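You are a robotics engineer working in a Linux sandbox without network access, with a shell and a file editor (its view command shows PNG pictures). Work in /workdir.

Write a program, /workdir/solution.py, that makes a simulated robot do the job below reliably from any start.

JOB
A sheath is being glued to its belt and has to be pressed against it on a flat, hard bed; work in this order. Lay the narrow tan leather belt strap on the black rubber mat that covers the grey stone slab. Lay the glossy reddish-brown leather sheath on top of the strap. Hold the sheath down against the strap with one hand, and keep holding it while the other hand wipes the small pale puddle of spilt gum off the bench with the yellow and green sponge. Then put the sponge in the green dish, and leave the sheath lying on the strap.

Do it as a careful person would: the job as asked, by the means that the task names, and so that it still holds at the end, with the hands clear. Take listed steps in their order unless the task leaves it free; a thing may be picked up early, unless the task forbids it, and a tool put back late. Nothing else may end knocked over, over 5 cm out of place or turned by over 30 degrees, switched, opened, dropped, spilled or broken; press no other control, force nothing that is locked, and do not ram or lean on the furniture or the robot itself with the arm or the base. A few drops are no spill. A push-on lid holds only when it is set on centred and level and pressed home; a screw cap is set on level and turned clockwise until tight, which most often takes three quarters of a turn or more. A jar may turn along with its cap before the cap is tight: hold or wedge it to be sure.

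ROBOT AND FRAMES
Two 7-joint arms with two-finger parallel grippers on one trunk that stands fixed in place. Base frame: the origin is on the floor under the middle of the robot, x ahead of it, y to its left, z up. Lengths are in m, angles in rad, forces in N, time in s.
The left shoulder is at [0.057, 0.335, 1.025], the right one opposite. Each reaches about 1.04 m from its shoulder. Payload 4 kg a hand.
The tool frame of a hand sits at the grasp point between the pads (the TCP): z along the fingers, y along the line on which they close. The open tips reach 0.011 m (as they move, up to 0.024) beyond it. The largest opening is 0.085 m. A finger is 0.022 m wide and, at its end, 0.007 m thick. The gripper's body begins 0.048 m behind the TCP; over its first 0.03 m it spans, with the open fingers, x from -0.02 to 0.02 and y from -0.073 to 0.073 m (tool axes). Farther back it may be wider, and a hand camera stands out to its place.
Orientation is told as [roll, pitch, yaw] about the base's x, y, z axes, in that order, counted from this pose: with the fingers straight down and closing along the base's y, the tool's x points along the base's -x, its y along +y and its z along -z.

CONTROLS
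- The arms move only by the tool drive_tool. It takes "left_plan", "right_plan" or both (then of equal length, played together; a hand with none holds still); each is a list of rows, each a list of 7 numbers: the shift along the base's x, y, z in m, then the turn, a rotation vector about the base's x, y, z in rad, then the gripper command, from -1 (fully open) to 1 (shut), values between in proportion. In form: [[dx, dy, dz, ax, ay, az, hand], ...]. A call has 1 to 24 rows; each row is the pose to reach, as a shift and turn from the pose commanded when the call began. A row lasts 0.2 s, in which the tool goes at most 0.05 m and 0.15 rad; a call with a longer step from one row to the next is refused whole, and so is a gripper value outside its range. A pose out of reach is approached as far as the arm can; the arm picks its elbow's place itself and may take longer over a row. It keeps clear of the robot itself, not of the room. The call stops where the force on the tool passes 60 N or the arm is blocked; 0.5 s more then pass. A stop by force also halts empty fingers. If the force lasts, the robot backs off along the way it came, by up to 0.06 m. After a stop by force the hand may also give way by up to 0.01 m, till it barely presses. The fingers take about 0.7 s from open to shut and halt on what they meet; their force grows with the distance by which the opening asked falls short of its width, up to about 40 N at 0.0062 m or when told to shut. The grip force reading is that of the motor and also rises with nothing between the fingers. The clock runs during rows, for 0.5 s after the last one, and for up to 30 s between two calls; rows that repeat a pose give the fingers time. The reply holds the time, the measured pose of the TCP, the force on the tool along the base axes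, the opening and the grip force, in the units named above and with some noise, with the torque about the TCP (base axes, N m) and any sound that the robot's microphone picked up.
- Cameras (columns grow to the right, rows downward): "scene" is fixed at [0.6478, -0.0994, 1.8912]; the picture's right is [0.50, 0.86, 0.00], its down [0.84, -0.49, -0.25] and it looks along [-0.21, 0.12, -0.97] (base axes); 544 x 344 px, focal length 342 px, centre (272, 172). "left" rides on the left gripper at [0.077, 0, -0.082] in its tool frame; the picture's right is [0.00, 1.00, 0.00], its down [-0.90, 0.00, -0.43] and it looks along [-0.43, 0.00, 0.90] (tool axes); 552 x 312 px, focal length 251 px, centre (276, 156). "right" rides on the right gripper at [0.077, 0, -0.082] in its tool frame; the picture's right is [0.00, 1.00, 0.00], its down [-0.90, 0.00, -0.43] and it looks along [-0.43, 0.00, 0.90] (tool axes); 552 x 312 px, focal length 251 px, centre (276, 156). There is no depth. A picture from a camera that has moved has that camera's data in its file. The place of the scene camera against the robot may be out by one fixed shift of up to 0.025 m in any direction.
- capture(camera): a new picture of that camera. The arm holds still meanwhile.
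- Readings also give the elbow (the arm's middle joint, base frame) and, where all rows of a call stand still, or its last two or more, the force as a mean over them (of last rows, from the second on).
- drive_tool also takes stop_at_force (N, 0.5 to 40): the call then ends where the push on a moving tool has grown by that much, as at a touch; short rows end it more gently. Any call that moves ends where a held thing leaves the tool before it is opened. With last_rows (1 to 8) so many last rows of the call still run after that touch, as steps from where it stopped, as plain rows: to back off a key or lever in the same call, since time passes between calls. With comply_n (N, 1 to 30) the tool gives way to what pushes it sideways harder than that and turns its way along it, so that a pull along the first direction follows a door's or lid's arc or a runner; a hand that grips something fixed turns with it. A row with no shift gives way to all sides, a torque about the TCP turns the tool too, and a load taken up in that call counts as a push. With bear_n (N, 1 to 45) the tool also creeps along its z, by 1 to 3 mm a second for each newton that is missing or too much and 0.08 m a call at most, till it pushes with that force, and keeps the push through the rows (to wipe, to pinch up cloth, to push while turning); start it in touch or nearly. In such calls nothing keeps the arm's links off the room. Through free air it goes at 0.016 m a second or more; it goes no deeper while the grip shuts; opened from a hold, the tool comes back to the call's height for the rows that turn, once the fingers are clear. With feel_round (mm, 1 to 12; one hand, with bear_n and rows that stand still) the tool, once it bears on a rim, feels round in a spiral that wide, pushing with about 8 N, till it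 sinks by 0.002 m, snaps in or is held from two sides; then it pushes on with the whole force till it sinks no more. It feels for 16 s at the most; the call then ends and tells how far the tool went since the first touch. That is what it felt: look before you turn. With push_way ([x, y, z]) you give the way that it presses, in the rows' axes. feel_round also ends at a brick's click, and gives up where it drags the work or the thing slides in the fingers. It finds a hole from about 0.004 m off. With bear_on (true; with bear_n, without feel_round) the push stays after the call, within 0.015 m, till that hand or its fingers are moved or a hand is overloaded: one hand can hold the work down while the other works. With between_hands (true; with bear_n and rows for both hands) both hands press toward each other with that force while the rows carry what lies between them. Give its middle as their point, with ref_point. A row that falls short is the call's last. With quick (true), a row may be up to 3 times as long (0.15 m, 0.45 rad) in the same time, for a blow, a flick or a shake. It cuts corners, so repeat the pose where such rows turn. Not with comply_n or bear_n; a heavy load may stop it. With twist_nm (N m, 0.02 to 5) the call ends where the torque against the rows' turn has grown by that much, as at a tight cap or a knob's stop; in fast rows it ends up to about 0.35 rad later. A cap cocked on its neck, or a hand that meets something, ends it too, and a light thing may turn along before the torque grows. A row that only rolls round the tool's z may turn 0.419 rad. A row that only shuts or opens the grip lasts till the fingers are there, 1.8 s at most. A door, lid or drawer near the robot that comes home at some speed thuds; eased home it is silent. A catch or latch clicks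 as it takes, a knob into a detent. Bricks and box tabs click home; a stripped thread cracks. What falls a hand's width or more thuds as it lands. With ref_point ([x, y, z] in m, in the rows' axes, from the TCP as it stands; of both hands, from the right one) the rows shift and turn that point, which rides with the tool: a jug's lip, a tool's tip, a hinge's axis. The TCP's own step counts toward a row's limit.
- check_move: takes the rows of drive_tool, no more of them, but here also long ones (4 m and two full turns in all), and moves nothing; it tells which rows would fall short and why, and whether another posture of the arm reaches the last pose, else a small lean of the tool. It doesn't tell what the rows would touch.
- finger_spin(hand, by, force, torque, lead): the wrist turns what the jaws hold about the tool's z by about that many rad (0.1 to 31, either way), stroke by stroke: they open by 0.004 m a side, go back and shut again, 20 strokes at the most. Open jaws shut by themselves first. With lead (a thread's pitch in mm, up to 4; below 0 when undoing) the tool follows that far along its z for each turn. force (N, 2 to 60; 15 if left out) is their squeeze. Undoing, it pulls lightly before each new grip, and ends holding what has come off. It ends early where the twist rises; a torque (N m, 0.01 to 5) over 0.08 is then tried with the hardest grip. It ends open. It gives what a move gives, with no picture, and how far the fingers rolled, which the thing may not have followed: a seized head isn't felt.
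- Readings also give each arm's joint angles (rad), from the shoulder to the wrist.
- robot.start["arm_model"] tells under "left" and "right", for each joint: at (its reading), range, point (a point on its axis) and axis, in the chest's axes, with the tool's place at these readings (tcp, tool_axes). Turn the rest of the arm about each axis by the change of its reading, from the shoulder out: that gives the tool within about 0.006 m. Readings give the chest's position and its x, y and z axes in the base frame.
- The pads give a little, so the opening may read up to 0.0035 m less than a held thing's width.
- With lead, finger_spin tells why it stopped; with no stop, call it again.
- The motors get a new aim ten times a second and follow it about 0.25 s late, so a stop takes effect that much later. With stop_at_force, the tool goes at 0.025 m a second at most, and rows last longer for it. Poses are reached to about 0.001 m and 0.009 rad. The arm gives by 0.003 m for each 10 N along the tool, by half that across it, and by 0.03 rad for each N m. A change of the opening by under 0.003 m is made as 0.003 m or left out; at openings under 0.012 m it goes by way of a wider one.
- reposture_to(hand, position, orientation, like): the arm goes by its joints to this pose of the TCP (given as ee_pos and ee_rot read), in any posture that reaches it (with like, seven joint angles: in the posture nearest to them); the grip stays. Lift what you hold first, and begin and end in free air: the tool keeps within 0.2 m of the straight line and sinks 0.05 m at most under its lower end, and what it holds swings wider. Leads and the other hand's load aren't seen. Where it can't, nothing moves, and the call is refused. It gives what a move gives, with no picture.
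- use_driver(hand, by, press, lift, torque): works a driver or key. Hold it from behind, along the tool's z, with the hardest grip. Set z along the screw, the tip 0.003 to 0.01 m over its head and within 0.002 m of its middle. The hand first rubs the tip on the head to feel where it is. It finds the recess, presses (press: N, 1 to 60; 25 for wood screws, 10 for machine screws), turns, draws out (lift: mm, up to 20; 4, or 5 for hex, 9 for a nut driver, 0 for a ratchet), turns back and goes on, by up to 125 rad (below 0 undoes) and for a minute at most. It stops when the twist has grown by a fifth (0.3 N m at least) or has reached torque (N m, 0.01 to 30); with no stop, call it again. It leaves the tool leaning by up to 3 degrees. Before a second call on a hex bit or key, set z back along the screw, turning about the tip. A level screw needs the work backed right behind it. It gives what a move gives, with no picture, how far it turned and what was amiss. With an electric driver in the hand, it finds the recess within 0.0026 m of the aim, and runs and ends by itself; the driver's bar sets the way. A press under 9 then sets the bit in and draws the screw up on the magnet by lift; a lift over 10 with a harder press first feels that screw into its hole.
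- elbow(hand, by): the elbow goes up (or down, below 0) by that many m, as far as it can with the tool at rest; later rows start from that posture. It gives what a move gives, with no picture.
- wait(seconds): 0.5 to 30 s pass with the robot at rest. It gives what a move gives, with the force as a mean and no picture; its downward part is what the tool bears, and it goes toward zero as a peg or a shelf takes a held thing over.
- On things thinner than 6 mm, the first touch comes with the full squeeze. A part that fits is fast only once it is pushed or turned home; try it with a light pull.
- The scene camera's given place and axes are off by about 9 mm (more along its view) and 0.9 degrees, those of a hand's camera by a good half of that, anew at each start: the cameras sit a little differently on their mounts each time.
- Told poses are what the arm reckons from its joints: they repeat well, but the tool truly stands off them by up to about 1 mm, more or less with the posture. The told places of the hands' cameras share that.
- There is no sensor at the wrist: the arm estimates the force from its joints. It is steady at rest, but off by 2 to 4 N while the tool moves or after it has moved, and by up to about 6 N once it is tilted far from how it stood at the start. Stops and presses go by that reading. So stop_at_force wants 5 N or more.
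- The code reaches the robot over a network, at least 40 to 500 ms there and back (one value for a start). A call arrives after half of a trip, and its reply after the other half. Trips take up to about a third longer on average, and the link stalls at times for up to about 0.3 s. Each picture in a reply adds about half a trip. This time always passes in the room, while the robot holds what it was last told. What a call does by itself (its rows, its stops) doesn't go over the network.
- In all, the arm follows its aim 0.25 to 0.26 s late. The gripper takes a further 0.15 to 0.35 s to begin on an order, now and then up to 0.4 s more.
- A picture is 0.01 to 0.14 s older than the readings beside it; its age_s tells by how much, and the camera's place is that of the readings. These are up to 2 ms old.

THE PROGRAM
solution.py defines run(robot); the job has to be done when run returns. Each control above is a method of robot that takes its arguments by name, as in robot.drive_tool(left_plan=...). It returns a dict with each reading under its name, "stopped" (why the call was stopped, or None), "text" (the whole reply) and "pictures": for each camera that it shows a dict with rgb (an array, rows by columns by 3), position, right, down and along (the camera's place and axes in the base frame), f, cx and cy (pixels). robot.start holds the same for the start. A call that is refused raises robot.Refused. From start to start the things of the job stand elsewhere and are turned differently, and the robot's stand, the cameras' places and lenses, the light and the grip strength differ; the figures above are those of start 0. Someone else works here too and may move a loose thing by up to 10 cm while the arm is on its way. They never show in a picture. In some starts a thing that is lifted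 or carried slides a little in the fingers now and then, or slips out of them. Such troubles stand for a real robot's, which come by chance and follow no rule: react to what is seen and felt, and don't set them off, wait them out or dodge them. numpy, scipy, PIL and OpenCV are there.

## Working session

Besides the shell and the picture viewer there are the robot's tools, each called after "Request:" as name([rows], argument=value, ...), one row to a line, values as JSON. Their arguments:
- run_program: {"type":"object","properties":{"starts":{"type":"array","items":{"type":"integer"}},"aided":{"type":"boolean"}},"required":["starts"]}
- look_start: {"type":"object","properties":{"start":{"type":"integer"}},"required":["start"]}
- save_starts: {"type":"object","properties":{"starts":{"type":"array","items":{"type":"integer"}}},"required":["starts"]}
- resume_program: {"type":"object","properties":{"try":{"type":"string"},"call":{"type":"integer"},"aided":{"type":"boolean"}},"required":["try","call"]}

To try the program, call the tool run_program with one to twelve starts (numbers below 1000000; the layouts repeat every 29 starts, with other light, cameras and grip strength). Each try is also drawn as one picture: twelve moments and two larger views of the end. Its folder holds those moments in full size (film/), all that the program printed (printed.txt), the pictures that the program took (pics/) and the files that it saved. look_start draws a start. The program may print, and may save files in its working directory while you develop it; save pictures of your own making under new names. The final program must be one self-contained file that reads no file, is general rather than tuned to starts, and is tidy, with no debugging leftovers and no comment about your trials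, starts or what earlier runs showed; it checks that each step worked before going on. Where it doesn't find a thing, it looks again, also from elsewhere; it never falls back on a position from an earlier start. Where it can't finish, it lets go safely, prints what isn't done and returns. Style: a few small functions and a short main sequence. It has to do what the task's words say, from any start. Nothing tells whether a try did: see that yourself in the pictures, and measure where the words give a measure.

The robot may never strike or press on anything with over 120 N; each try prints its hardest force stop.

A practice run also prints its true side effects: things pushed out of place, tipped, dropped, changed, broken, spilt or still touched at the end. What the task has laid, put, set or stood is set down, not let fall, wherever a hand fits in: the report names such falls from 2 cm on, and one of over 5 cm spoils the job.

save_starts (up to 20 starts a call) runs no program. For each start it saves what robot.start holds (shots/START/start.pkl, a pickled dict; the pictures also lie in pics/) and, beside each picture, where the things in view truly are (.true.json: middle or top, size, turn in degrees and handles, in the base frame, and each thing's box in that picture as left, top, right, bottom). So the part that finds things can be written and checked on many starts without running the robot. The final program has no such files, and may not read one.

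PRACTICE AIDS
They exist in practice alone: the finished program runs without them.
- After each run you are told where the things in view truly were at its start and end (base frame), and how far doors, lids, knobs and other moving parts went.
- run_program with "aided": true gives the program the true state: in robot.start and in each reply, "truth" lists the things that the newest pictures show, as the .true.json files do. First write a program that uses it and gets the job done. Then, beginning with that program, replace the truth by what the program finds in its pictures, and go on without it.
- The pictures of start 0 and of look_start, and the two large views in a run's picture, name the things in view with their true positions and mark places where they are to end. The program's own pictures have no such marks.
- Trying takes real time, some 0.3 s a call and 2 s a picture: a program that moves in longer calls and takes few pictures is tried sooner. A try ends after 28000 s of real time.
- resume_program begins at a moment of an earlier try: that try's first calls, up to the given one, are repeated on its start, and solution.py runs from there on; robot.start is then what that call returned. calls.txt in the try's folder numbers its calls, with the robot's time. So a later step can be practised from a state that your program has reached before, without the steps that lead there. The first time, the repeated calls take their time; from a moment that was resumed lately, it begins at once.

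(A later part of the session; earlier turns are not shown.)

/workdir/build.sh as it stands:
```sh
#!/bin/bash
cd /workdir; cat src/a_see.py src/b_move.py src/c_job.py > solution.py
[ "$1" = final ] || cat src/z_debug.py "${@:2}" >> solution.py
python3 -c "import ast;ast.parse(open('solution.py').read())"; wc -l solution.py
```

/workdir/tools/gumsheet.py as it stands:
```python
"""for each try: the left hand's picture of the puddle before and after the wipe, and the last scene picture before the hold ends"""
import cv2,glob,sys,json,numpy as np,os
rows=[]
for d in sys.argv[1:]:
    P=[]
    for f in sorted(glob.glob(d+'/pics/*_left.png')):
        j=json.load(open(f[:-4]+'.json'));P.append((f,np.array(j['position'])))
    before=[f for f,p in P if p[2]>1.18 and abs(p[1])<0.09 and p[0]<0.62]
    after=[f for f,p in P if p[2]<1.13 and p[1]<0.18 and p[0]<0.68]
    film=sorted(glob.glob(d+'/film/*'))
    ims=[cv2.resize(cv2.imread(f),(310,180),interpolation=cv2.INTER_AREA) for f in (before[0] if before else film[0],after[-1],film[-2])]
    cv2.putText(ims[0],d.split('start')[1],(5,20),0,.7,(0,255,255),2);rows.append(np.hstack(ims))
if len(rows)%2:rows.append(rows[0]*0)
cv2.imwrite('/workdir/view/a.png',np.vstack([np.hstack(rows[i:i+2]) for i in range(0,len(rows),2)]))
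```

Request:
run_program(starts=[0,1,3,7,9,10,12,15], aided=true)

```text
start 0: the program ran to its end; ended at 382 s after 228 calls; force stops 0; side effects: none; picture: runs/032_start0/film.png
truly, at the start (base frame, m): leather strap middle [0.528, 0.109, 0.912], turned 5.0 degrees; pounding mat middle [0.622, -0.235, 0.948], turned -179.0 degrees; russet sheath middle [0.56, 0.18, 0.919], turned 180.0 degrees; sponge middle [0.651, 0.005, 0.926]; green dish middle [0.499, 0.32, 0.922], turned 81.0 degrees; pack of chalk middle [0.665, -0.139, 0.963], turned 175.0 degrees; granite slab middle [0.625, -0.23, 0.927], turned 180.0 degrees; pack of tracing film middle [0.685, -0.132, 0.955], turned -178.0 degrees; glue bottle middle [0.711, 0.434, 0.929], turned -171.0 degrees; bag of blue beads middle [0.78, 0.259, 0.93]
truly, at the end (base frame, m): pounding mat middle [0.623, -0.235, 0.948], turned -179.0 degrees; russet sheath middle [0.619, -0.25, 0.964], turned -179.0 degrees; sponge middle [0.499, 0.317, 0.936]; green dish middle [0.499, 0.32, 0.922], turned 81.0 degrees; granite slab middle [0.625, -0.23, 0.927], turned 180.0 degrees; press ram middle [0.59, -0.535, 1.123], slid to 0.0 (shut 0.0, open 0.023); pack of chalk middle [0.667, -0.139, 0.963], turned 175.0 degrees; yellow note middle [0.246, 0.73, 0.92], its own corners [[0.295, 0.76, 0.91], [0.195, 0.757, 0.91], [0.197, 0.699, 0.91], [0.297, 0.702, 0.91]], 87% lying open; pack of tracing film middle [0.686, -0.132, 0.955], turned -178.0 degrees; glue bottle middle [0.711, 0.434, 0.929], turned -171.0 degrees; yellow note middle [0.676, 0.651, 0.911], its own corners [[0.698, 0.706, 0.91], [0.617, 0.663, 0.911], [0.653, 0.596, 0.91], [0.734, 0.639, 0.91]], 100% lying open
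truly, parts that move: press ram slides from 0 (shut) to 23 (open) mm: 0 at the start, 0 to 0 on the way, 0 at the end; press lever turns from 0 (shut) to 26 (open) degrees: -0 at the start, -0 to -0 on the way, -0 at the end
trying again: the strap has been moved
trying again: the strap has slipped from the fingers
trying again: the strap has slipped from the fingers
trying again: the strap has slipped from the fingers
trying again: the sheath has slipped from the fingers
trying again: the fingers have missed the sheath
trying again: the sheath has slipped from the fingers
trying again: the fingers have missed the sheath
trying again: the sheath has slipped from the fingers

start 1: the program ran to its end; ended at 236 s after 143 calls; force stops 0; side effects: none; picture: runs/032_start1/film.png
truly, at the start (base frame, m): leather strap middle [0.559, 0.06, 0.912], turned 180.0 degrees; pounding mat middle [0.622, -0.285, 0.948], turned -179.0 degrees; russet sheath middle [0.499, 0.118, 0.919], turned -177.0 degrees; sponge middle [0.626, -0.013, 0.926]; green dish middle [0.473, 0.259, 0.922], turned 123.0 degrees; pack of chalk middle [0.665, -0.189, 0.963], turned 175.0 degrees; glue bottle middle [0.711, 0.384, 0.929], turned -171.0 degrees; pack of tracing film middle [0.685, -0.182, 0.955], turned -178.0 degrees; granite slab middle [0.625, -0.28, 0.927], turned 180.0 degrees; bag of blue beads middle [0.78, 0.209, 0.93]
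truly, at the end (base frame, m): pounding mat middle [0.623, -0.285, 0.948], turned -179.0 degrees; russet sheath middle [0.611, -0.301, 0.964], turned -2.0 degrees; sponge middle [0.473, 0.258, 0.936]; green dish middle [0.473, 0.259, 0.922], turned 123.0 degrees; granite slab middle [0.625, -0.28, 0.927], turned 180.0 degrees; yellow note middle [0.246, 0.68, 0.92], its own corners [[0.295, 0.71, 0.91], [0.195, 0.707, 0.91], [0.197, 0.649, 0.91], [0.297, 0.652, 0.91]], 87% lying open; pack of chalk middle [0.666, -0.189, 0.963], turned 175.0 degrees; pack of tracing film middle [0.686, -0.182, 0.955], turned -178.0 degrees; leg cord middle [0.347, 0.754, 0.912]; press ram middle [0.59, -0.585, 1.123], slid to 0.0 (shut 0.0, open 0.023); yellow note middle [0.676, 0.601, 0.911], its own corners [[0.698, 0.656, 0.91], [0.617, 0.613, 0.911], [0.653, 0.546, 0.91], [0.734, 0.589, 0.91]], 100% lying open; glue bottle middle [0.711, 0.384, 0.929], turned -171.0 degrees; long sheath middle [0.17, 0.735, 0.921], turned -169.0 degrees
truly, parts that move: press ram slides from 0 (shut) to 23 (open) mm: 0 at the start, 0 to 0 on the way, 0 at the end; press lever turns from 0 (shut) to 26 (open) degrees: -0 at the start, -0 to -0 on the way, -0 at the end
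trying again: the strap has slipped from the fingers
trying again: the strap has slipped from the fingers
trying again: the sheath has slipped from the fingers

start 3: the program ran to its end; ended at 269 s after 182 calls; force stops 0; side effects: none; picture: runs/032_start3/film.png
truly, at the start (base frame, m): leather strap middle [0.559, 0.01, 0.912], turned 180.0 degrees; pounding mat middle [0.622, -0.335, 0.948], turned -179.0 degrees; russet sheath middle [0.56, 0.08, 0.919], turned 180.0 degrees; sponge middle [0.656, -0.113, 0.926]; green dish middle [0.544, 0.266, 0.922], turned -125.0 degrees; pack of chalk middle [0.665, -0.239, 0.963], turned 175.0 degrees; pack of tracing film middle [0.685, -0.232, 0.955], turned -178.0 degrees; granite slab middle [0.625, -0.33, 0.927], turned 180.0 degrees
truly, at the end (base frame, m): pounding mat middle [0.622, -0.335, 0.948], turned -179.0 degrees; russet sheath middle [0.621, -0.352, 0.964], turned -179.0 degrees; sponge middle [0.546, 0.266, 0.936]; green dish middle [0.544, 0.266, 0.922], turned -125.0 degrees; pack of chalk middle [0.665, -0.239, 0.963], turned 175.0 degrees; granite slab middle [0.625, -0.33, 0.927], turned 180.0 degrees; pack of tracing film middle [0.685, -0.232, 0.955], turned -178.0 degrees; yellow note middle [0.675, 0.551, 0.911], its own corners [[0.698, 0.606, 0.91], [0.617, 0.563, 0.911], [0.653, 0.496, 0.91], [0.734, 0.539, 0.91]], 100% lying open; glue bottle middle [0.711, 0.334, 0.929], turned -171.0 degrees
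truly, parts that move: press ram slides from 0 (shut) to 23 (open) mm: 0 at the start, 0 to 0 on the way, 0 at the end
trying again: the strap has slipped from the fingers
trying again: the strap has slipped from the fingers
trying again: the sheath has slipped from the fingers
trying again: the sheath has slipped from the fingers
trying again: the sheath has slipped from the fingers

start 7: the program ran to its end; ended at 328 s after 221 calls; force stops 0; side effects: none; picture: runs/032_start7/film.png
truly, at the start (base frame, m): leather strap middle [0.559, 0.06, 0.912], turned 180.0 degrees; pounding mat middle [0.622, -0.285, 0.948], turned -179.0 degrees; russet sheath middle [0.588, 0.168, 0.919], turned 174.0 degrees; sponge middle [0.668, -0.019, 0.926]; green dish middle [0.53, 0.376, 0.922], turned 24.0 degrees; pack of chalk middle [0.665, -0.189, 0.963], turned 175.0 degrees; granite slab middle [0.625, -0.28, 0.927], turned 180.0 degrees; pack of tracing film middle [0.685, -0.182, 0.955], turned -178.0 degrees; glue bottle middle [0.711, 0.384, 0.929], turned -171.0 degrees
truly, at the end (base frame, m): leather strap middle [0.614, -0.3, 0.953], turned -179.0 degrees; pounding mat middle [0.623, -0.285, 0.948], turned -179.0 degrees; russet sheath middle [0.63, -0.3, 0.964], turned 180.0 degrees; sponge middle [0.53, 0.372, 0.936]; green dish middle [0.53, 0.376, 0.922], turned 24.0 degrees; granite slab middle [0.625, -0.28, 0.927], turned 180.0 degrees; pack of chalk middle [0.666, -0.189, 0.963], turned 175.0 degrees; pack of tracing film middle [0.686, -0.182, 0.955], turned -178.0 degrees; yellow note middle [0.676, 0.601, 0.911], its own corners [[0.698, 0.656, 0.91], [0.617, 0.613, 0.911], [0.653, 0.546, 0.91], [0.734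, 0.589, 0.91]], 100% lying open; glue bottle middle [0.711, 0.384, 0.929], turned -171.0 degrees
truly, parts that move: press ram slides from 0 (shut) to 23 (open) mm: 0 at the start, 0 to 0 on the way, 0 at the end; lace box lid turns from 0 (shut) to 140 (open) degrees: -0 at the start, -0 to -0 on the way, -0 at the end
trying again: the strap has slipped from the fingers
trying again: the strap has slipped from the fingers
trying again: the strap has slipped from the fingers
trying again: the sheath has slipped from the fingers
trying again: the fingers have missed the sheath
trying again: the sheath has slipped from the fingers
trying again: the sponge has slipped from the fingers
trying again: the sponge has slipped from the fingers

start 9: the program ran to its end; ended at 252 s after 150 calls; force stops 0; side effects: none; picture: runs/032_start9/film.png
truly, at the start (base frame, m): leather strap middle [0.559, 0.06, 0.912], turned 180.0 degrees; pounding mat middle [0.622, -0.285, 0.948], turned -179.0 degrees; russet sheath middle [0.56, 0.13, 0.919], turned 180.0 degrees; sponge middle [0.651, -0.067, 0.926]; green dish middle [0.482, 0.371, 0.922], turned -59.0 degrees; pack of chalk middle [0.665, -0.189, 0.963], turned 175.0 degrees; granite slab middle [0.625, -0.28, 0.927], turned 180.0 degrees; glue bottle middle [0.711, 0.384, 0.929], turned -171.0 degrees; pack of tracing film middle [0.685, -0.182, 0.955], turned -178.0 degrees; bag of blue beads middle [0.78, 0.209, 0.93]
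truly, at the end (base frame, m): pounding mat middle [0.623, -0.285, 0.948], turned -179.0 degrees; russet sheath middle [0.614, -0.297, 0.964], turned -177.0 degrees; sponge middle [0.481, 0.368, 0.936]; green dish middle [0.482, 0.371, 0.922], turned -59.0 degrees; granite slab middle [0.625, -0.28, 0.927], turned 180.0 degrees; yellow note middle [0.246, 0.68, 0.92], its own corners [[0.295, 0.71, 0.91], [0.195, 0.707, 0.91], [0.197, 0.649, 0.91], [0.297, 0.652, 0.91]], 87% lying open; pack of chalk middle [0.666, -0.189, 0.963], turned 175.0 degrees; pack of tracing film middle [0.686, -0.182, 0.955], turned -178.0 degrees; leg cord middle [0.347, 0.754, 0.912]; press ram middle [0.59, -0.585, 1.123], slid to 0.0 (shut 0.0, open 0.023); yellow note middle [0.676, 0.601, 0.911], its own corners [[0.698, 0.656, 0.91], [0.617, 0.613, 0.911], [0.653, 0.546, 0.91], [0.734, 0.589, 0.91]], 100% lying open; glue bottle middle [0.711, 0.384, 0.929], turned -171.0 degrees
truly, parts that move: press ram slides from 0 (shut) to 23 (open) mm: 0 at the start, 0 to 0 on the way, 0 at the end; lace box lid turns from 0 (shut) to 140 (open) degrees: -0 at the start, -0 to -0 on the way, -0 at the end
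trying again: the strap has slipped from the fingers
trying again: the sheath has slipped from the fingers
trying again: the sponge has slipped from the fingers

start 10: the program ran to its end; ended at 321 s after 193 calls; force stops 0; side effects: none; picture: runs/032_start10/film.png
truly, at the start (base frame, m): leather strap middle [0.555, 0.063, 0.912], turned -7.0 degrees; pounding mat middle [0.622, -0.285, 0.948], turned -179.0 degrees; russet sheath middle [0.56, 0.13, 0.919], turned 180.0 degrees; sponge middle [0.689, -0.04, 0.926]; green dish middle [0.49, 0.437, 0.922], turned 157.0 degrees; pack of chalk middle [0.665, -0.189, 0.963], turned 175.0 degrees; granite slab middle [0.625, -0.28, 0.927], turned 180.0 degrees; pack of tracing film middle [0.685, -0.182, 0.955], turned -178.0 degrees; glue bottle middle [0.711, 0.384, 0.929], turned -171.0 degrees; bag of blue beads middle [0.78, 0.209, 0.93]; conditioner jar middle [0.817, 0.108, 0.937], turned 166.0 degrees; press ram middle [0.59, -0.585, 1.123], slid to 0.0 (shut 0.0, open 0.023)
truly, at the end (base frame, m): pounding mat middle [0.623, -0.285, 0.948], turned -179.0 degrees; russet sheath middle [0.618, -0.307, 0.964], turned 180.0 degrees; sponge middle [0.49, 0.434, 0.936]; green dish middle [0.49, 0.437, 0.922], turned 157.0 degrees; granite slab middle [0.625, -0.28, 0.927], turned 180.0 degrees; yellow note middle [0.246, 0.68, 0.92], its own corners [[0.295, 0.71, 0.91], [0.195, 0.707, 0.91], [0.197, 0.649, 0.91], [0.297, 0.652, 0.91]], 87% lying open; pack of chalk middle [0.666, -0.189, 0.963], turned 175.0 degrees; pack of tracing film middle [0.686, -0.182, 0.955], turned -178.0 degrees; leg cord middle [0.347, 0.754, 0.912]; press ram middle [0.59, -0.585,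 1.123], slid to 0.0 (shut 0.0, open 0.023); yellow note middle [0.676, 0.601, 0.911], its own corners [[0.698, 0.656, 0.91], [0.617, 0.613, 0.911], [0.653, 0.546, 0.91], [0.734, 0.589, 0.91]], 100% lying open; glue bottle middle [0.711, 0.384, 0.929], turned -171.0 degrees; long sheath middle [0.17, 0.735, 0.921], turned -169.0 degrees
truly, parts that move: press ram slides from 0 (shut) to 23 (open) mm: 0 at the start, 0 to 0 on the way, 0 at the end; press lever turns from 0 (shut) to 26 (open) degrees: -0 at the start, -0 to -0 on the way, -0 at the end
trying again: the strap has slipped from the fingers
trying again: the strap has slipped from the fingers
trying again: the sheath has slipped from the fingers
trying again: the sheath has slipped from the fingers
trying again: the sponge has slipped from the fingers
trying again: the sponge has slipped from the fingers

start 12: the program ran to its end; ended at 336 s after 214 calls; force stops 0; side effects: none; picture: runs/032_start12/film.png
truly, at the start (base frame, m): leather strap middle [0.559, 0.01, 0.912], turned -180.0 degrees; pounding mat middle [0.622, -0.335, 0.948], turned -179.0 degrees; russet sheath middle [0.56, 0.08, 0.919], turned 180.0 degrees; sponge middle [0.677, -0.063, 0.926]; green dish middle [0.459, 0.326, 0.922], turned 86.0 degrees; pack of chalk middle [0.665, -0.239, 0.963], turned 175.0 degrees; pack of tracing film middle [0.685, -0.232, 0.955], turned -178.0 degrees; granite slab middle [0.625, -0.33, 0.927], turned -180.0 degrees; glue bottle middle [0.71, 0.334, 0.929], turned -171.0 degrees; bag of red beads middle [0.794, -0.082, 0.926]; bag of blue beads middle [0.78, 0.159, 0.93]
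truly, at the end (base frame, m): pounding mat middle [0.623, -0.335, 0.948], turned -179.0 degrees; russet sheath middle [0.616, -0.348, 0.964], turned -179.0 degrees; sponge middle [0.46, 0.318, 0.936]; green dish middle [0.462, 0.322, 0.922], turned 87.0 degrees; yellow note middle [0.246, 0.63, 0.92], its own corners [[0.295, 0.66, 0.91], [0.195, 0.657, 0.91], [0.196, 0.599, 0.91], [0.296, 0.602, 0.91]], 87% lying open; pack of chalk middle [0.666, -0.239, 0.963], turned 175.0 degrees; granite slab middle [0.625, -0.33, 0.927], turned -180.0 degrees; pack of tracing film middle [0.686, -0.232, 0.955], turned -178.0 degrees; yellow note middle [0.675, 0.551, 0.911], its own corners [[0.698, 0.606, 0.91], [0.617, 0.563, 0.911], [0.652, 0.496, 0.91], [0.734, 0.539, 0.91]], 100% lying open; long sheath middle [0.169, 0.685, 0.921], turned -169.0 degrees; glue bottle middle [0.71, 0.334, 0.929], turned -171.0 degrees; nylon sheath middle [0.412, 0.847, 0.921], turned -88.0 degrees
truly, parts that move: press ram slides from 0 (shut) to 23 (open) mm: 0 at the start, 0 to 0 on the way, 0 at the end
trying again: the strap has slipped from the fingers
trying again: the sheath has slipped from the fingers
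trying again: the fingers have missed the sheath
trying again: the sheath has slipped from the fingers
trying again: the sheath does not lie on the strap
trying again: the sponge has slipped from the fingers
trying again: the sponge has slipped from the fingers

start 15: the program ran to its end; ended at 432 s after 260 calls; force stops 0; side effects: none; picture: runs/032_start15/film.png
truly, at the start (base frame, m): leather strap middle [0.559, 0.06, 0.912], turned 180.0 degrees; pounding mat middle [0.622, -0.285, 0.948], turned -179.0 degrees; russet sheath middle [0.507, 0.199, 0.919], turned 151.0 degrees; sponge middle [0.704, 0.033, 0.926]; green dish middle [0.495, 0.384, 0.922], turned 47.0 degrees; pack of chalk middle [0.665, -0.189, 0.963], turned 175.0 degrees; pack of tracing film middle [0.685, -0.182, 0.955], turned -178.0 degrees; granite slab middle [0.625, -0.28, 0.927], turned 180.0 degrees; glue bottle middle [0.711, 0.384, 0.929], turned -171.0 degrees; bag of blue beads middle [0.78, 0.209, 0.93]; conditioner jar middle [0.817, 0.108, 0.937], turned 166.0 degrees
truly, at the end (base frame, m): pounding mat middle [0.623, -0.285, 0.948], turned -179.0 degrees; russet sheath middle [0.615, -0.298, 0.964], turned -180.0 degrees; sponge middle [0.495, 0.38, 0.936]; green dish middle [0.495, 0.384, 0.922], turned 47.0 degrees; granite slab middle [0.625, -0.28, 0.927], turned 180.0 degrees; pack of chalk middle [0.666, -0.189, 0.963], turned 175.0 degrees; pack of tracing film middle [0.686, -0.182, 0.955], turned -178.0 degrees; yellow note middle [0.676, 0.601, 0.911], its own corners [[0.698, 0.656, 0.91], [0.617, 0.613, 0.911], [0.653, 0.546, 0.91], [0.734, 0.589, 0.91]], 100% lying open; glue bottle middle [0.711, 0.384, 0.929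], turned -171.0 degrees
truly, parts that move: press ram slides from 0 (shut) to 23 (open) mm: 0 at the start, 0 to 0 on the way, 0 at the end
trying again: the strap has slipped from the fingers
trying again: the strap has slipped from the fingers
trying again: the sheath has slipped from the fingers
trying again: the sheath has slipped from the fingers
trying again: the sheath has slipped from the fingers
trying again: the sheath has slipped from the fingers
trying again: the sheath has slipped from the fingers
trying again: the sponge has slipped from the fingers
trying again: the sponge has slipped from the fingers
```

```bash
cd /workdir && grep -h GUMLEFT runs/032_*/log.txt | sort | uniq -c; ./build.sh final; cp solution.py /tmp/final_b.py; diff /tmp/final_a.py solution.py
```

```text
      7    GUMLEFT None min -0.17
      1    GUMLEFT None min -0.18
779 solution.py
132c132,133
<         self.wood = ramp(abs(self.red - 0.02), 0.2, 0.15) * ramp(abs(self.yellow - 0.03), 0.3, 0.22) * ramp(self.light, -1.0, -0.8)
---
>         self.wood = (ramp(abs(self.red - 0.02), 0.2, 0.15) * ramp(abs(self.yellow - 0.03), 0.3, 0.22)
>                      * ramp(self.light, -1.0, -0.8))
```

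Request:
run_program(starts=[58000,58001,58002,58003,58004,58005,58006,58007,58008,58009,58010,58011])

```text
start 58000: the program ran to its end; ended at 214 s after 110 calls; force stops 0; side effects: none; picture: runs/033_start58000/film.png
truly, at the start (base frame, m): leather strap middle [0.528, 0.109, 0.912], turned 5.0 degrees; pounding mat middle [0.622, -0.235, 0.948], turned -179.0 degrees; russet sheath middle [0.56, 0.18, 0.919], turned 180.0 degrees; sponge middle [0.651, 0.005, 0.926]; green dish middle [0.499, 0.32, 0.922], turned 81.0 degrees; pack of chalk middle [0.665, -0.139, 0.963], turned 175.0 degrees; granite slab middle [0.625, -0.23, 0.927], turned -180.0 degrees; pack of tracing film middle [0.685, -0.132, 0.955], turned -178.0 degrees; bag of red beads middle [0.794, 0.018, 0.926]; press ram middle [0.59, -0.535, 1.123], slid to 0.0 (shut 0.0, open 0.023); spare oil bottle middle [0.852, -0.21, 0.983], turned -165.0 degrees
truly, at the end (base frame, m): pounding mat middle [0.623, -0.235, 0.948], turned -179.0 degrees; russet sheath middle [0.615, -0.254, 0.964], turned -179.0 degrees; sponge middle [0.499, 0.316, 0.937]; green dish middle [0.499, 0.32, 0.922], turned 82.0 degrees; granite slab middle [0.625, -0.23, 0.927], turned -180.0 degrees; press ram middle [0.59, -0.535, 1.123], slid to 0.0 (shut 0.0, open 0.023); pack of chalk middle [0.666, -0.139, 0.963], turned 175.0 degrees; pack of tracing film middle [0.686, -0.132, 0.955], turned -178.0 degrees; glue bottle middle [0.71, 0.434, 0.929], turned -171.0 degrees; yellow note middle [0.675, 0.651, 0.911], its own corners [[0.698, 0.706, 0.91], [0.617, 0.663, 0.911], [0.652, 0.596, 0.91], [0.734, 0.639, 0.91]], 100% lying open
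truly, parts that move: press ram slides from 0 (shut) to 23 (open) mm: 0 at the start, 0 to 0 on the way, 0 at the end; press lever turns from 0 (shut) to 26 (open) degrees: -0 at the start, -0 to -0 on the way, -0 at the end
trying again: the strap has slipped from the fingers

start 58001: the program ran to its end; ended at 180 s after 92 calls; force stops 0; side effects: none; picture: runs/033_start58001/film.png
truly, at the start (base frame, m): leather strap middle [0.559, 0.06, 0.912], turned -180.0 degrees; pounding mat middle [0.622, -0.285, 0.948], turned -179.0 degrees; russet sheath middle [0.499, 0.118, 0.919], turned -177.0 degrees; sponge middle [0.626, -0.013, 0.926]; green dish middle [0.473, 0.259, 0.922], turned 123.0 degrees; pack of chalk middle [0.665, -0.189, 0.963], turned 175.0 degrees; granite slab middle [0.625, -0.28, 0.927], turned -180.0 degrees; pack of tracing film middle [0.685, -0.182, 0.955], turned -178.0 degrees
truly, at the end (base frame, m): pounding mat middle [0.623, -0.285, 0.948], turned -179.0 degrees; russet sheath middle [0.621, -0.298, 0.964], turned -180.0 degrees; sponge middle [0.473, 0.257, 0.936]; green dish middle [0.473, 0.259, 0.922], turned 123.0 degrees; granite slab middle [0.625, -0.28, 0.927], turned -180.0 degrees; pack of chalk middle [0.666, -0.189, 0.963], turned 175.0 degrees; pack of tracing film middle [0.686, -0.182, 0.955], turned -178.0 degrees; leg cord middle [0.346, 0.754, 0.912]; yellow note middle [0.675, 0.601, 0.911], its own corners [[0.698, 0.656, 0.91], [0.617, 0.613, 0.911], [0.652, 0.546, 0.91], [0.734, 0.589, 0.91]], 100% lying open; glue bottle middle [0.71, 0.384, 0.929], turned -171.0 degrees; leg cord middle [0.47, 0.812, 0.912]
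truly, parts that move: press lever turns from 0 (shut) to 26 (open) degrees: -0 at the start, -0 to -0 on the way, -0 at the end; press ram slides from 0 (shut) to 23 (open) mm: 0 at the start, 0 to 0 on the way, 0 at the end

start 58002: the program ran to its end; ended at 160 s after 92 calls; force stops 0; side effects: none; picture: runs/033_start58002/film.png
truly, at the start (base frame, m): leather strap middle [0.609, 0.11, 0.912], turned 180.0 degrees; pounding mat middle [0.672, -0.235, 0.948], turned -179.0 degrees; russet sheath middle [0.61, 0.18, 0.919], turned 180.0 degrees; sponge middle [0.684, 0.01, 0.926]; green dish middle [0.587, 0.332, 0.922], turned -17.0 degrees; pack of chalk middle [0.715, -0.139, 0.963], turned 175.0 degrees; granite slab middle [0.675, -0.23, 0.927], turned 180.0 degrees; pack of tracing film middle [0.735, -0.132, 0.955], turned -178.0 degrees
truly, at the end (base frame, m): pounding mat middle [0.672, -0.235, 0.948], turned -179.0 degrees; russet sheath middle [0.668, -0.25, 0.964], turned 180.0 degrees; sponge middle [0.588, 0.33, 0.936]; green dish middle [0.587, 0.332, 0.922], turned -17.0 degrees; granite slab middle [0.675, -0.23, 0.927], turned 180.0 degrees; pack of chalk middle [0.715, -0.139, 0.963], turned 175.0 degrees; pack of tracing film middle [0.735, -0.132, 0.955], turned -178.0 degrees; glue bottle middle [0.761, 0.434, 0.929], turned -171.0 degrees; yellow note middle [0.726, 0.651, 0.911], its own corners [[0.748, 0.706, 0.91], [0.667, 0.663, 0.911], [0.703, 0.596, 0.91], [0.784, 0.639, 0.91]], 100% lying open
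truly, parts that move: press ram slides from 0 (shut) to 23 (open) mm: 0 at the start, 0 to 0 on the way, 0 at the end

start 58003: the program ran to its end; ended at 165 s after 106 calls; force stops 0; side effects: none; picture: runs/033_start58003/film.png
truly, at the start (base frame, m): leather strap middle [0.559, 0.01, 0.912], turned 180.0 degrees; pounding mat middle [0.622, -0.335, 0.948], turned -179.0 degrees; russet sheath middle [0.56, 0.08, 0.919], turned 180.0 degrees; sponge middle [0.656, -0.113, 0.926]; green dish middle [0.544, 0.266, 0.922], turned -125.0 degrees; pack of chalk middle [0.665, -0.239, 0.963], turned 175.0 degrees; granite slab middle [0.625, -0.33, 0.927], turned 180.0 degrees; pack of tracing film middle [0.685, -0.232, 0.955], turned -178.0 degrees
truly, at the end (base frame, m): pounding mat middle [0.622, -0.335, 0.948], turned -179.0 degrees; russet sheath middle [0.618, -0.35, 0.964], turned -179.0 degrees; sponge middle [0.545, 0.263, 0.936]; green dish middle [0.544, 0.266, 0.922], turned -125.0 degrees; yellow note middle [0.246, 0.63, 0.92], its own corners [[0.295, 0.66, 0.91], [0.195, 0.657, 0.91], [0.197, 0.599, 0.91], [0.297, 0.602, 0.91]], 87% lying open; leg cord middle [0.347, 0.704, 0.912]; pack of chalk middle [0.665, -0.239, 0.963], turned 175.0 degrees; granite slab middle [0.625, -0.33, 0.927], turned 180.0 degrees; pack of tracing film middle [0.685, -0.232, 0.955], turned -178.0 degrees; yellow note middle [0.675, 0.551, 0.911], its own corners [[0.698, 0.606, 0.91], [0.617, 0.563, 0.911], [0.653, 0.496, 0.91], [0.734, 0.539, 0.91]], 100% lying open; long sheath middle [0.17, 0.685, 0.921], turned -169.0 degrees; glue bottle middle [0.711, 0.334, 0.929], turned -171.0 degrees; press ram middle [0.59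, -0.635, 1.123], slid to 0.0 (shut 0.0, open 0.023); nylon sheath middle [0.412, 0.847, 0.921], turned -88.0 degrees
truly, parts that move: press ram slides from 0 (shut) to 23 (open) mm: 0 at the start, 0 to 0 on the way, 0 at the end; press lever turns from 0 (shut) to 26 (open) degrees: -0 at the start, -0 to -0 on the way, -0 at the end
trying again: the strap has been moved

start 58004: the program ran to its end; ended at 218 s after 120 calls; force stops 0; side effects: none; picture: runs/033_start58004/film.png
truly, at the start (base frame, m): leather strap middle [0.559, 0.01, 0.912], turned 180.0 degrees; pounding mat middle [0.622, -0.335, 0.948], turned -179.0 degrees; russet sheath middle [0.56, 0.08, 0.919], turned 180.0 degrees; sponge middle [0.677, -0.087, 0.926]; green dish middle [0.477, 0.266, 0.922], turned -143.0 degrees; glue bottle middle [0.711, 0.334, 0.929], turned -171.0 degrees; pack of chalk middle [0.665, -0.239, 0.963], turned 175.0 degrees; pack of tracing film middle [0.685, -0.232, 0.955], turned -178.0 degrees; granite slab middle [0.625, -0.33, 0.927], turned 180.0 degrees; bag of blue beads middle [0.78, 0.159, 0.93]
truly, at the end (base frame, m): pounding mat middle [0.622, -0.335, 0.948], turned -179.0 degrees; russet sheath middle [0.618, -0.356, 0.964], turned 180.0 degrees; sponge middle [0.477, 0.262, 0.936]; green dish middle [0.477, 0.266, 0.922], turned -143.0 degrees; yellow note middle [0.246, 0.63, 0.92], its own corners [[0.295, 0.66, 0.91], [0.195, 0.657, 0.91], [0.197, 0.599, 0.91], [0.297, 0.602, 0.91]], 87% lying open; pack of chalk middle [0.665, -0.239, 0.963], turned 175.0 degrees; granite slab middle [0.625, -0.33, 0.927], turned 180.0 degrees; pack of tracing film middle [0.685, -0.232, 0.955], turned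 -178.0 degrees; yellow note middle [0.675, 0.551, 0.911], its own corners [[0.698, 0.606, 0.91], [0.617, 0.563, 0.911], [0.653, 0.496, 0.91], [0.734, 0.539, 0.91]], 100% lying open
truly, parts that move: press ram slides from 0 (shut) to 23 (open) mm: 0 at the start, 0 to 0 on the way, 0 at the end
trying again: the strap has been moved
trying again: the fingers have missed the strap

start 58005: the program ran to its end; ended at 180 s after 105 calls; force stops 0; side effects: none; picture: runs/033_start58005/film.png
truly, at the start (base frame, m): leather strap middle [0.559, 0.06, 0.912], turned 180.0 degrees; pounding mat middle [0.622, -0.285, 0.948], turned -179.0 degrees; russet sheath middle [0.56, 0.13, 0.919], turned 180.0 degrees; sponge middle [0.685, -0.039, 0.926]; green dish middle [0.499, 0.242, 0.922], turned -94.0 degrees; pack of chalk middle [0.665, -0.189, 0.963], turned 175.0 degrees; granite slab middle [0.625, -0.28, 0.927], turned 180.0 degrees; pack of tracing film middle [0.685, -0.182, 0.955], turned -178.0 degrees; glue bottle middle [0.711, 0.384, 0.929], turned -171.0 degrees; bag of blue beads middle [0.78, 0.209, 0.93]; bag of red beads middle [0.794, -0.032, 0.926]; orange cap middle [0.852, -0.26, 1.047], turned -165.0 degrees
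truly, at the end (base frame, m): pounding mat middle [0.622, -0.285, 0.948], turned -179.0 degrees; russet sheath middle [0.616, -0.295, 0.964], turned -179.0 degrees; sponge middle [0.499, 0.238, 0.936]; green dish middle [0.499, 0.242, 0.922], turned -94.0 degrees; granite slab middle [0.625, -0.28, 0.927], turned 180.0 degrees; pack of chalk middle [0.665, -0.189, 0.963], turned 175.0 degrees; pack of tracing film middle [0.685, -0.182, 0.955], turned -178.0 degrees; yellow note middle [0.676, 0.601, 0.911], its own corners [[0.698, 0.656, 0.91], [0.617, 0.613, 0.911], [0.653, 0.546, 0.91], [0.734, 0.589, 0.91]], 100% lying open; glue bottle middle [0.711, 0.384, 0.929], turned -171.0 degrees
truly, parts that move: lace box lid turns from 0 (shut) to 140 (open) degrees: -0 at the start, -0 to -0 on the way, -0 at the end

start 58006: the program ran to its end; ended at 196 s after 92 calls; force stops 0; side effects: none; picture: runs/033_start58006/film.png
truly, at the start (base frame, m): leather strap middle [0.559, 0.06, 0.912], turned -180.0 degrees; pounding mat middle [0.622, -0.285, 0.948], turned -179.0 degrees; russet sheath middle [0.56, 0.13, 0.919], turned 180.0 degrees; sponge middle [0.615, -0.037, 0.926]; green dish middle [0.573, 0.439, 0.922], turned -89.0 degrees; pack of chalk middle [0.665, -0.189, 0.963], turned 175.0 degrees; granite slab middle [0.625, -0.28, 0.927], turned -180.0 degrees; pack of tracing film middle [0.685, -0.182, 0.955], turned -178.0 degrees; bag of red beads middle [0.794, -0.032, 0.926]; press ram middle [0.59, -0.585, 1.123], slid to 0.0 (shut 0.0, open 0.023)
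truly, at the end (base frame, m): pounding mat middle [0.622, -0.285, 0.948], turned -179.0 degrees; russet sheath middle [0.616, -0.3, 0.964], turned -179.0 degrees; sponge middle [0.574, 0.436, 0.936]; green dish middle [0.573, 0.439, 0.922], turned -88.0 degrees; granite slab middle [0.625, -0.28, 0.927], turned -180.0 degrees; yellow note middle [0.246, 0.68, 0.92], its own corners [[0.295, 0.71, 0.91], [0.195, 0.707, 0.91], [0.196, 0.649, 0.91], [0.296, 0.652, 0.91]], 87% lying open; pack of chalk middle [0.665, -0.189, 0.963], turned 175.0 degrees; pack of tracing film middle [0.685, -0.182, 0.955], turned -178.0 degrees; leg cord middle [0.346, 0.754, 0.912]; press ram middle [0.59, -0.585, 1.123], slid to 0.0 (shut 0.0, open 0.023); yellow note middle [0.675, 0.601, 0.911], its own corners [[0.698, 0.656, 0.91], [0.617, 0.613, 0.911], [0.652, 0.546, 0.91], [0.734, 0.589, 0.91]], 100% lying open; glue bottle middle [0.71, 0.384, 0.929], turned -171.0 degrees; long sheath middle [0.169, 0.735, 0.921], turned -169.0 degrees
truly, parts that move: press ram slides from 0 (shut) to 23 (open) mm: 0 at the start, 0 to 0 on the way, 0 at the end

start 58007: the program ran to its end; ended at 166 s after 97 calls; force stops 0; side effects: none; picture: runs/033_start58007/film.png
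truly, at the start (base frame, m): leather strap middle [0.559, 0.06, 0.912], turned 180.0 degrees; pounding mat middle [0.622, -0.285, 0.948], turned -179.0 degrees; russet sheath middle [0.588, 0.168, 0.919], turned 174.0 degrees; sponge middle [0.668, -0.019, 0.926]; green dish middle [0.53, 0.376, 0.922], turned 24.0 degrees; pack of chalk middle [0.665, -0.189, 0.963], turned 175.0 degrees; granite slab middle [0.625, -0.28, 0.927], turned 180.0 degrees; pack of tracing film middle [0.685, -0.182, 0.955], turned -178.0 degrees
truly, at the end (base frame, m): pounding mat middle [0.623, -0.285, 0.948], turned -179.0 degrees; russet sheath middle [0.619, -0.299, 0.964], turned -179.0 degrees; sponge middle [0.531, 0.375, 0.937]; green dish middle [0.53, 0.376, 0.922], turned 24.0 degrees; granite slab middle [0.625, -0.28, 0.927], turned 180.0 degrees; yellow note middle [0.246, 0.68, 0.92], its own corners [[0.295, 0.71, 0.91], [0.195, 0.707, 0.91], [0.197, 0.649, 0.91], [0.297, 0.652, 0.91]], 87% lying open; pack of chalk middle [0.666, -0.189, 0.963], turned 175.0 degrees; pack of tracing film middle [0.686, -0.182, 0.955], turned -178.0 degrees; yellow note middle [0.676, 0.601, 0.911], its own corners [[0.698, 0.656, 0.91], [0.617, 0.613, 0.911], [0.653, 0.546, 0.91], [0.734, 0.589, 0.91]], 100% lying open; glue bottle middle [0.711, 0.384, 0.929], turned -171.0 degrees; long sheath middle [0.17, 0.735, 0.921], turned -169.0 degrees
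truly, parts that move: press ram slides from 0 (shut) to 23 (open) mm: 0 at the start, 0 to 0 on the way, 0 at the end

start 58008: the program ran to its end; ended at 177 s after 102 calls; force stops 0; side effects: none; picture: runs/033_start58008/film.png
truly, at the start (base frame, m): leather strap middle [0.559, 0.01, 0.912], turned 180.0 degrees; pounding mat middle [0.622, -0.335, 0.948], turned -179.0 degrees; russet sheath middle [0.56, 0.08, 0.919], turned 180.0 degrees; sponge middle [0.681, -0.079, 0.926]; green dish middle [0.48, 0.353, 0.922], turned -23.0 degrees; pack of chalk middle [0.665, -0.239, 0.963], turned 175.0 degrees; granite slab middle [0.625, -0.33, 0.927], turned 180.0 degrees; pack of tracing film middle [0.685, -0.232, 0.955], turned -178.0 degrees
truly, at the end (base frame, m): pounding mat middle [0.622, -0.335, 0.948], turned -179.0 degrees; russet sheath middle [0.618, -0.353, 0.964], turned -179.0 degrees; sponge middle [0.481, 0.35, 0.936]; green dish middle [0.48, 0.353, 0.922], turned -23.0 degrees; yellow note middle [0.246, 0.63, 0.92], its own corners [[0.295, 0.66, 0.91], [0.195, 0.657, 0.91], [0.197, 0.599, 0.91], [0.297, 0.602, 0.91]], 87% lying open; pack of chalk middle [0.665, -0.239, 0.963], turned 175.0 degrees; granite slab middle [0.625, -0.33, 0.927], turned 180.0 degrees; pack of tracing film middle [0.685, -0.232, 0.955], turned -178.0 degrees; yellow note middle [0.675, 0.551, 0.911], its own corners [[0.698, 0.606, 0.91], [0.617, 0.563, 0.911], [0.653, 0.496, 0.91], [0.734, 0.539, 0.91]], 100% lying open; long sheath middle [0.17, 0.685, 0.921], turned -169.0 degrees; glue bottle middle [0.711, 0.334, 0.929], turned -171.0 degrees; nylon sheath middle [0.412, 0.847, 0.921], turned -88.0 degrees
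truly, parts that move: press ram slides from 0 (shut) to 23 (open) mm: 0 at the start, 0 to 0 on the way, 0 at the end
trying again: the strap has been moved

start 58009: the program ran to its end; ended at 209 s after 109 calls; force stops 0; side effects: none; picture: runs/033_start58009/film.png
truly, at the start (base frame, m): leather strap middle [0.559, 0.06, 0.912], turned 180.0 degrees; pounding mat middle [0.622, -0.285, 0.948], turned -179.0 degrees; russet sheath middle [0.56, 0.13, 0.919], turned 180.0 degrees; sponge middle [0.651, -0.067, 0.926]; green dish middle [0.482, 0.371, 0.922], turned -59.0 degrees; pack of chalk middle [0.665, -0.189, 0.963], turned 175.0 degrees; pack of tracing film middle [0.685, -0.182, 0.955], turned -178.0 degrees; granite slab middle [0.625, -0.28, 0.927], turned 180.0 degrees
truly, at the end (base frame, m): leather strap middle [0.615, -0.3, 0.953], turned -180.0 degrees; pounding mat middle [0.623, -0.285, 0.948], turned -179.0 degrees; russet sheath middle [0.615, -0.304, 0.964], turned -180.0 degrees; sponge middle [0.484, 0.369, 0.936]; green dish middle [0.482, 0.371, 0.922], turned -59.0 degrees; granite slab middle [0.625, -0.28, 0.927], turned 180.0 degrees; pack of chalk middle [0.666, -0.189, 0.963], turned 175.0 degrees; pack of tracing film middle [0.686, -0.182, 0.955], turned -178.0 degrees; yellow note middle [0.676, 0.601, 0.911], its own corners [[0.698, 0.656, 0.91], [0.617, 0.613, 0.911], [0.653, 0.546, 0.91], [0.734, 0.589, 0.91]], 100% lying open; glue bottle middle [0.711, 0.384, 0.929], turned -171.0 degrees
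truly, parts that move: press ram slides from 0 (shut) to 23 (open) mm: 0 at the start, 0 to 0 on the way, 0 at the end
trying again: the strap has slipped from the fingers

start 58010: the program ran to its end; ended at 178 s after 92 calls; force stops 0; side effects: none; picture: runs/033_start58010/film.png
truly, at the start (base frame, m): leather strap middle [0.555, 0.063, 0.912], turned -7.0 degrees; pounding mat middle [0.622, -0.285, 0.948], turned -179.0 degrees; russet sheath middle [0.56, 0.13, 0.919], turned 180.0 degrees; sponge middle [0.689, -0.04, 0.926]; green dish middle [0.49, 0.437, 0.922], turned 157.0 degrees; pack of chalk middle [0.665, -0.189, 0.963], turned 175.0 degrees; pack of tracing film middle [0.685, -0.182, 0.955], turned -178.0 degrees; granite slab middle [0.625, -0.28, 0.927], turned 180.0 degrees; bag of red beads middle [0.794, -0.032, 0.926]; glue bottle middle [0.711, 0.384, 0.929], turned -171.0 degrees
truly, at the end (base frame, m): pounding mat middle [0.622, -0.285, 0.948], turned -179.0 degrees; russet sheath middle [0.613, -0.305, 0.964], turned -179.0 degrees; sponge middle [0.491, 0.435, 0.936]; green dish middle [0.49, 0.437, 0.922], turned 157.0 degrees; granite slab middle [0.625, -0.28, 0.927], turned 180.0 degrees; yellow note middle [0.246, 0.68, 0.92], its own corners [[0.295, 0.71, 0.91], [0.195, 0.707, 0.91], [0.197, 0.649, 0.91], [0.297, 0.652, 0.91]], 87% lying open; pack of chalk middle [0.665, -0.189, 0.963], turned 175.0 degrees; pack of tracing film middle [0.685, -0.182, 0.955], turned -178.0 degrees; leg cord middle [0.347, 0.754, 0.912]; yellow note middle [0.676, 0.601, 0.911], its own corners [[0.698, 0.656, 0.91], [0.617, 0.613, 0.911], [0.653, 0.546, 0.91], [0.734, 0.589, 0.91]], 100% lying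 open; glue bottle middle [0.711, 0.384, 0.929], turned -171.0 degrees; long sheath middle [0.17, 0.735, 0.921], turned -169.0 degrees
truly, parts that move: press ram slides from 0 (shut) to 23 (open) mm: 0 at the start, 0 to 0 on the way, 0 at the end

start 58011: the program ran to its end; ended at 147 s after 92 calls; force stops 0; side effects: none; picture: runs/033_start58011/film.png
truly, at the start (base frame, m): leather strap middle [0.549, 0.104, 0.912], turned -4.0 degrees; pounding mat middle [0.622, -0.235, 0.948], turned -179.0 degrees; russet sheath middle [0.552, 0.172, 0.919], turned 3.0 degrees; sponge middle [0.654, -0.025, 0.926]; green dish middle [0.521, 0.43, 0.922], turned 153.0 degrees; pack of chalk middle [0.665, -0.139, 0.963], turned 175.0 degrees; granite slab middle [0.625, -0.23, 0.927], turned 180.0 degrees; pack of tracing film middle [0.685, -0.132, 0.955], turned -178.0 degrees; bag of red beads middle [0.794, 0.018, 0.926]; glue bottle middle [0.711, 0.434, 0.929], turned -171.0 degrees; orange cap middle [0.852, -0.21, 1.047], turned -165.0 degrees; bag of blue beads middle [0.78, 0.259, 0.93]; spare oil bottle middle [0.852, -0.21, 0.983], turned -165.0 degrees
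truly, at the end (base frame, m): pounding mat middle [0.622, -0.235, 0.948], turned -179.0 degrees; russet sheath middle [0.61, -0.25, 0.964], turned 0.0 degrees; sponge middle [0.523, 0.426, 0.936]; green dish middle [0.521, 0.43, 0.922], turned 153.0 degrees; granite slab middle [0.625, -0.23, 0.927], turned 180.0 degrees; pack of chalk middle [0.665, -0.139, 0.963], turned 175.0 degrees; yellow note middle [0.246, 0.73, 0.92], its own corners [[0.295, 0.76, 0.91], [0.195, 0.757, 0.91], [0.197, 0.699, 0.91], [0.297, 0.702, 0.91]], 87% lying open; pack of tracing film middle [0.685, -0.132, 0.955], turned -178.0 degrees; glue bottle middle [0.711, 0.434, 0.929], turned -171.0 degrees; yellow note middle [0.676, 0.651, 0.911], its own corners [[0.698, 0.706, 0.91], [0.617, 0.663, 0.911], [0.653, 0.596, 0.91], [0.734, 0.639, 0.91]], 100% lying open; long sheath middle [0.17, 0.785, 0.921], turned -169.0 degrees
truly, parts that move: press ram slides from 0 (shut) to 23 (open) mm: 0 at the start, 0 to 0 on the way, 0 at the end
```

```bash
cd /workdir && cmp solution.py /tmp/final_b.py; wc -l solution.py; python3 tools/gumsheet.py runs/033_*; ls runs | tail -5
```

```text
779 solution.py
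033_start58007
033_start58008
033_start58009
033_start58010
033_start58011
```

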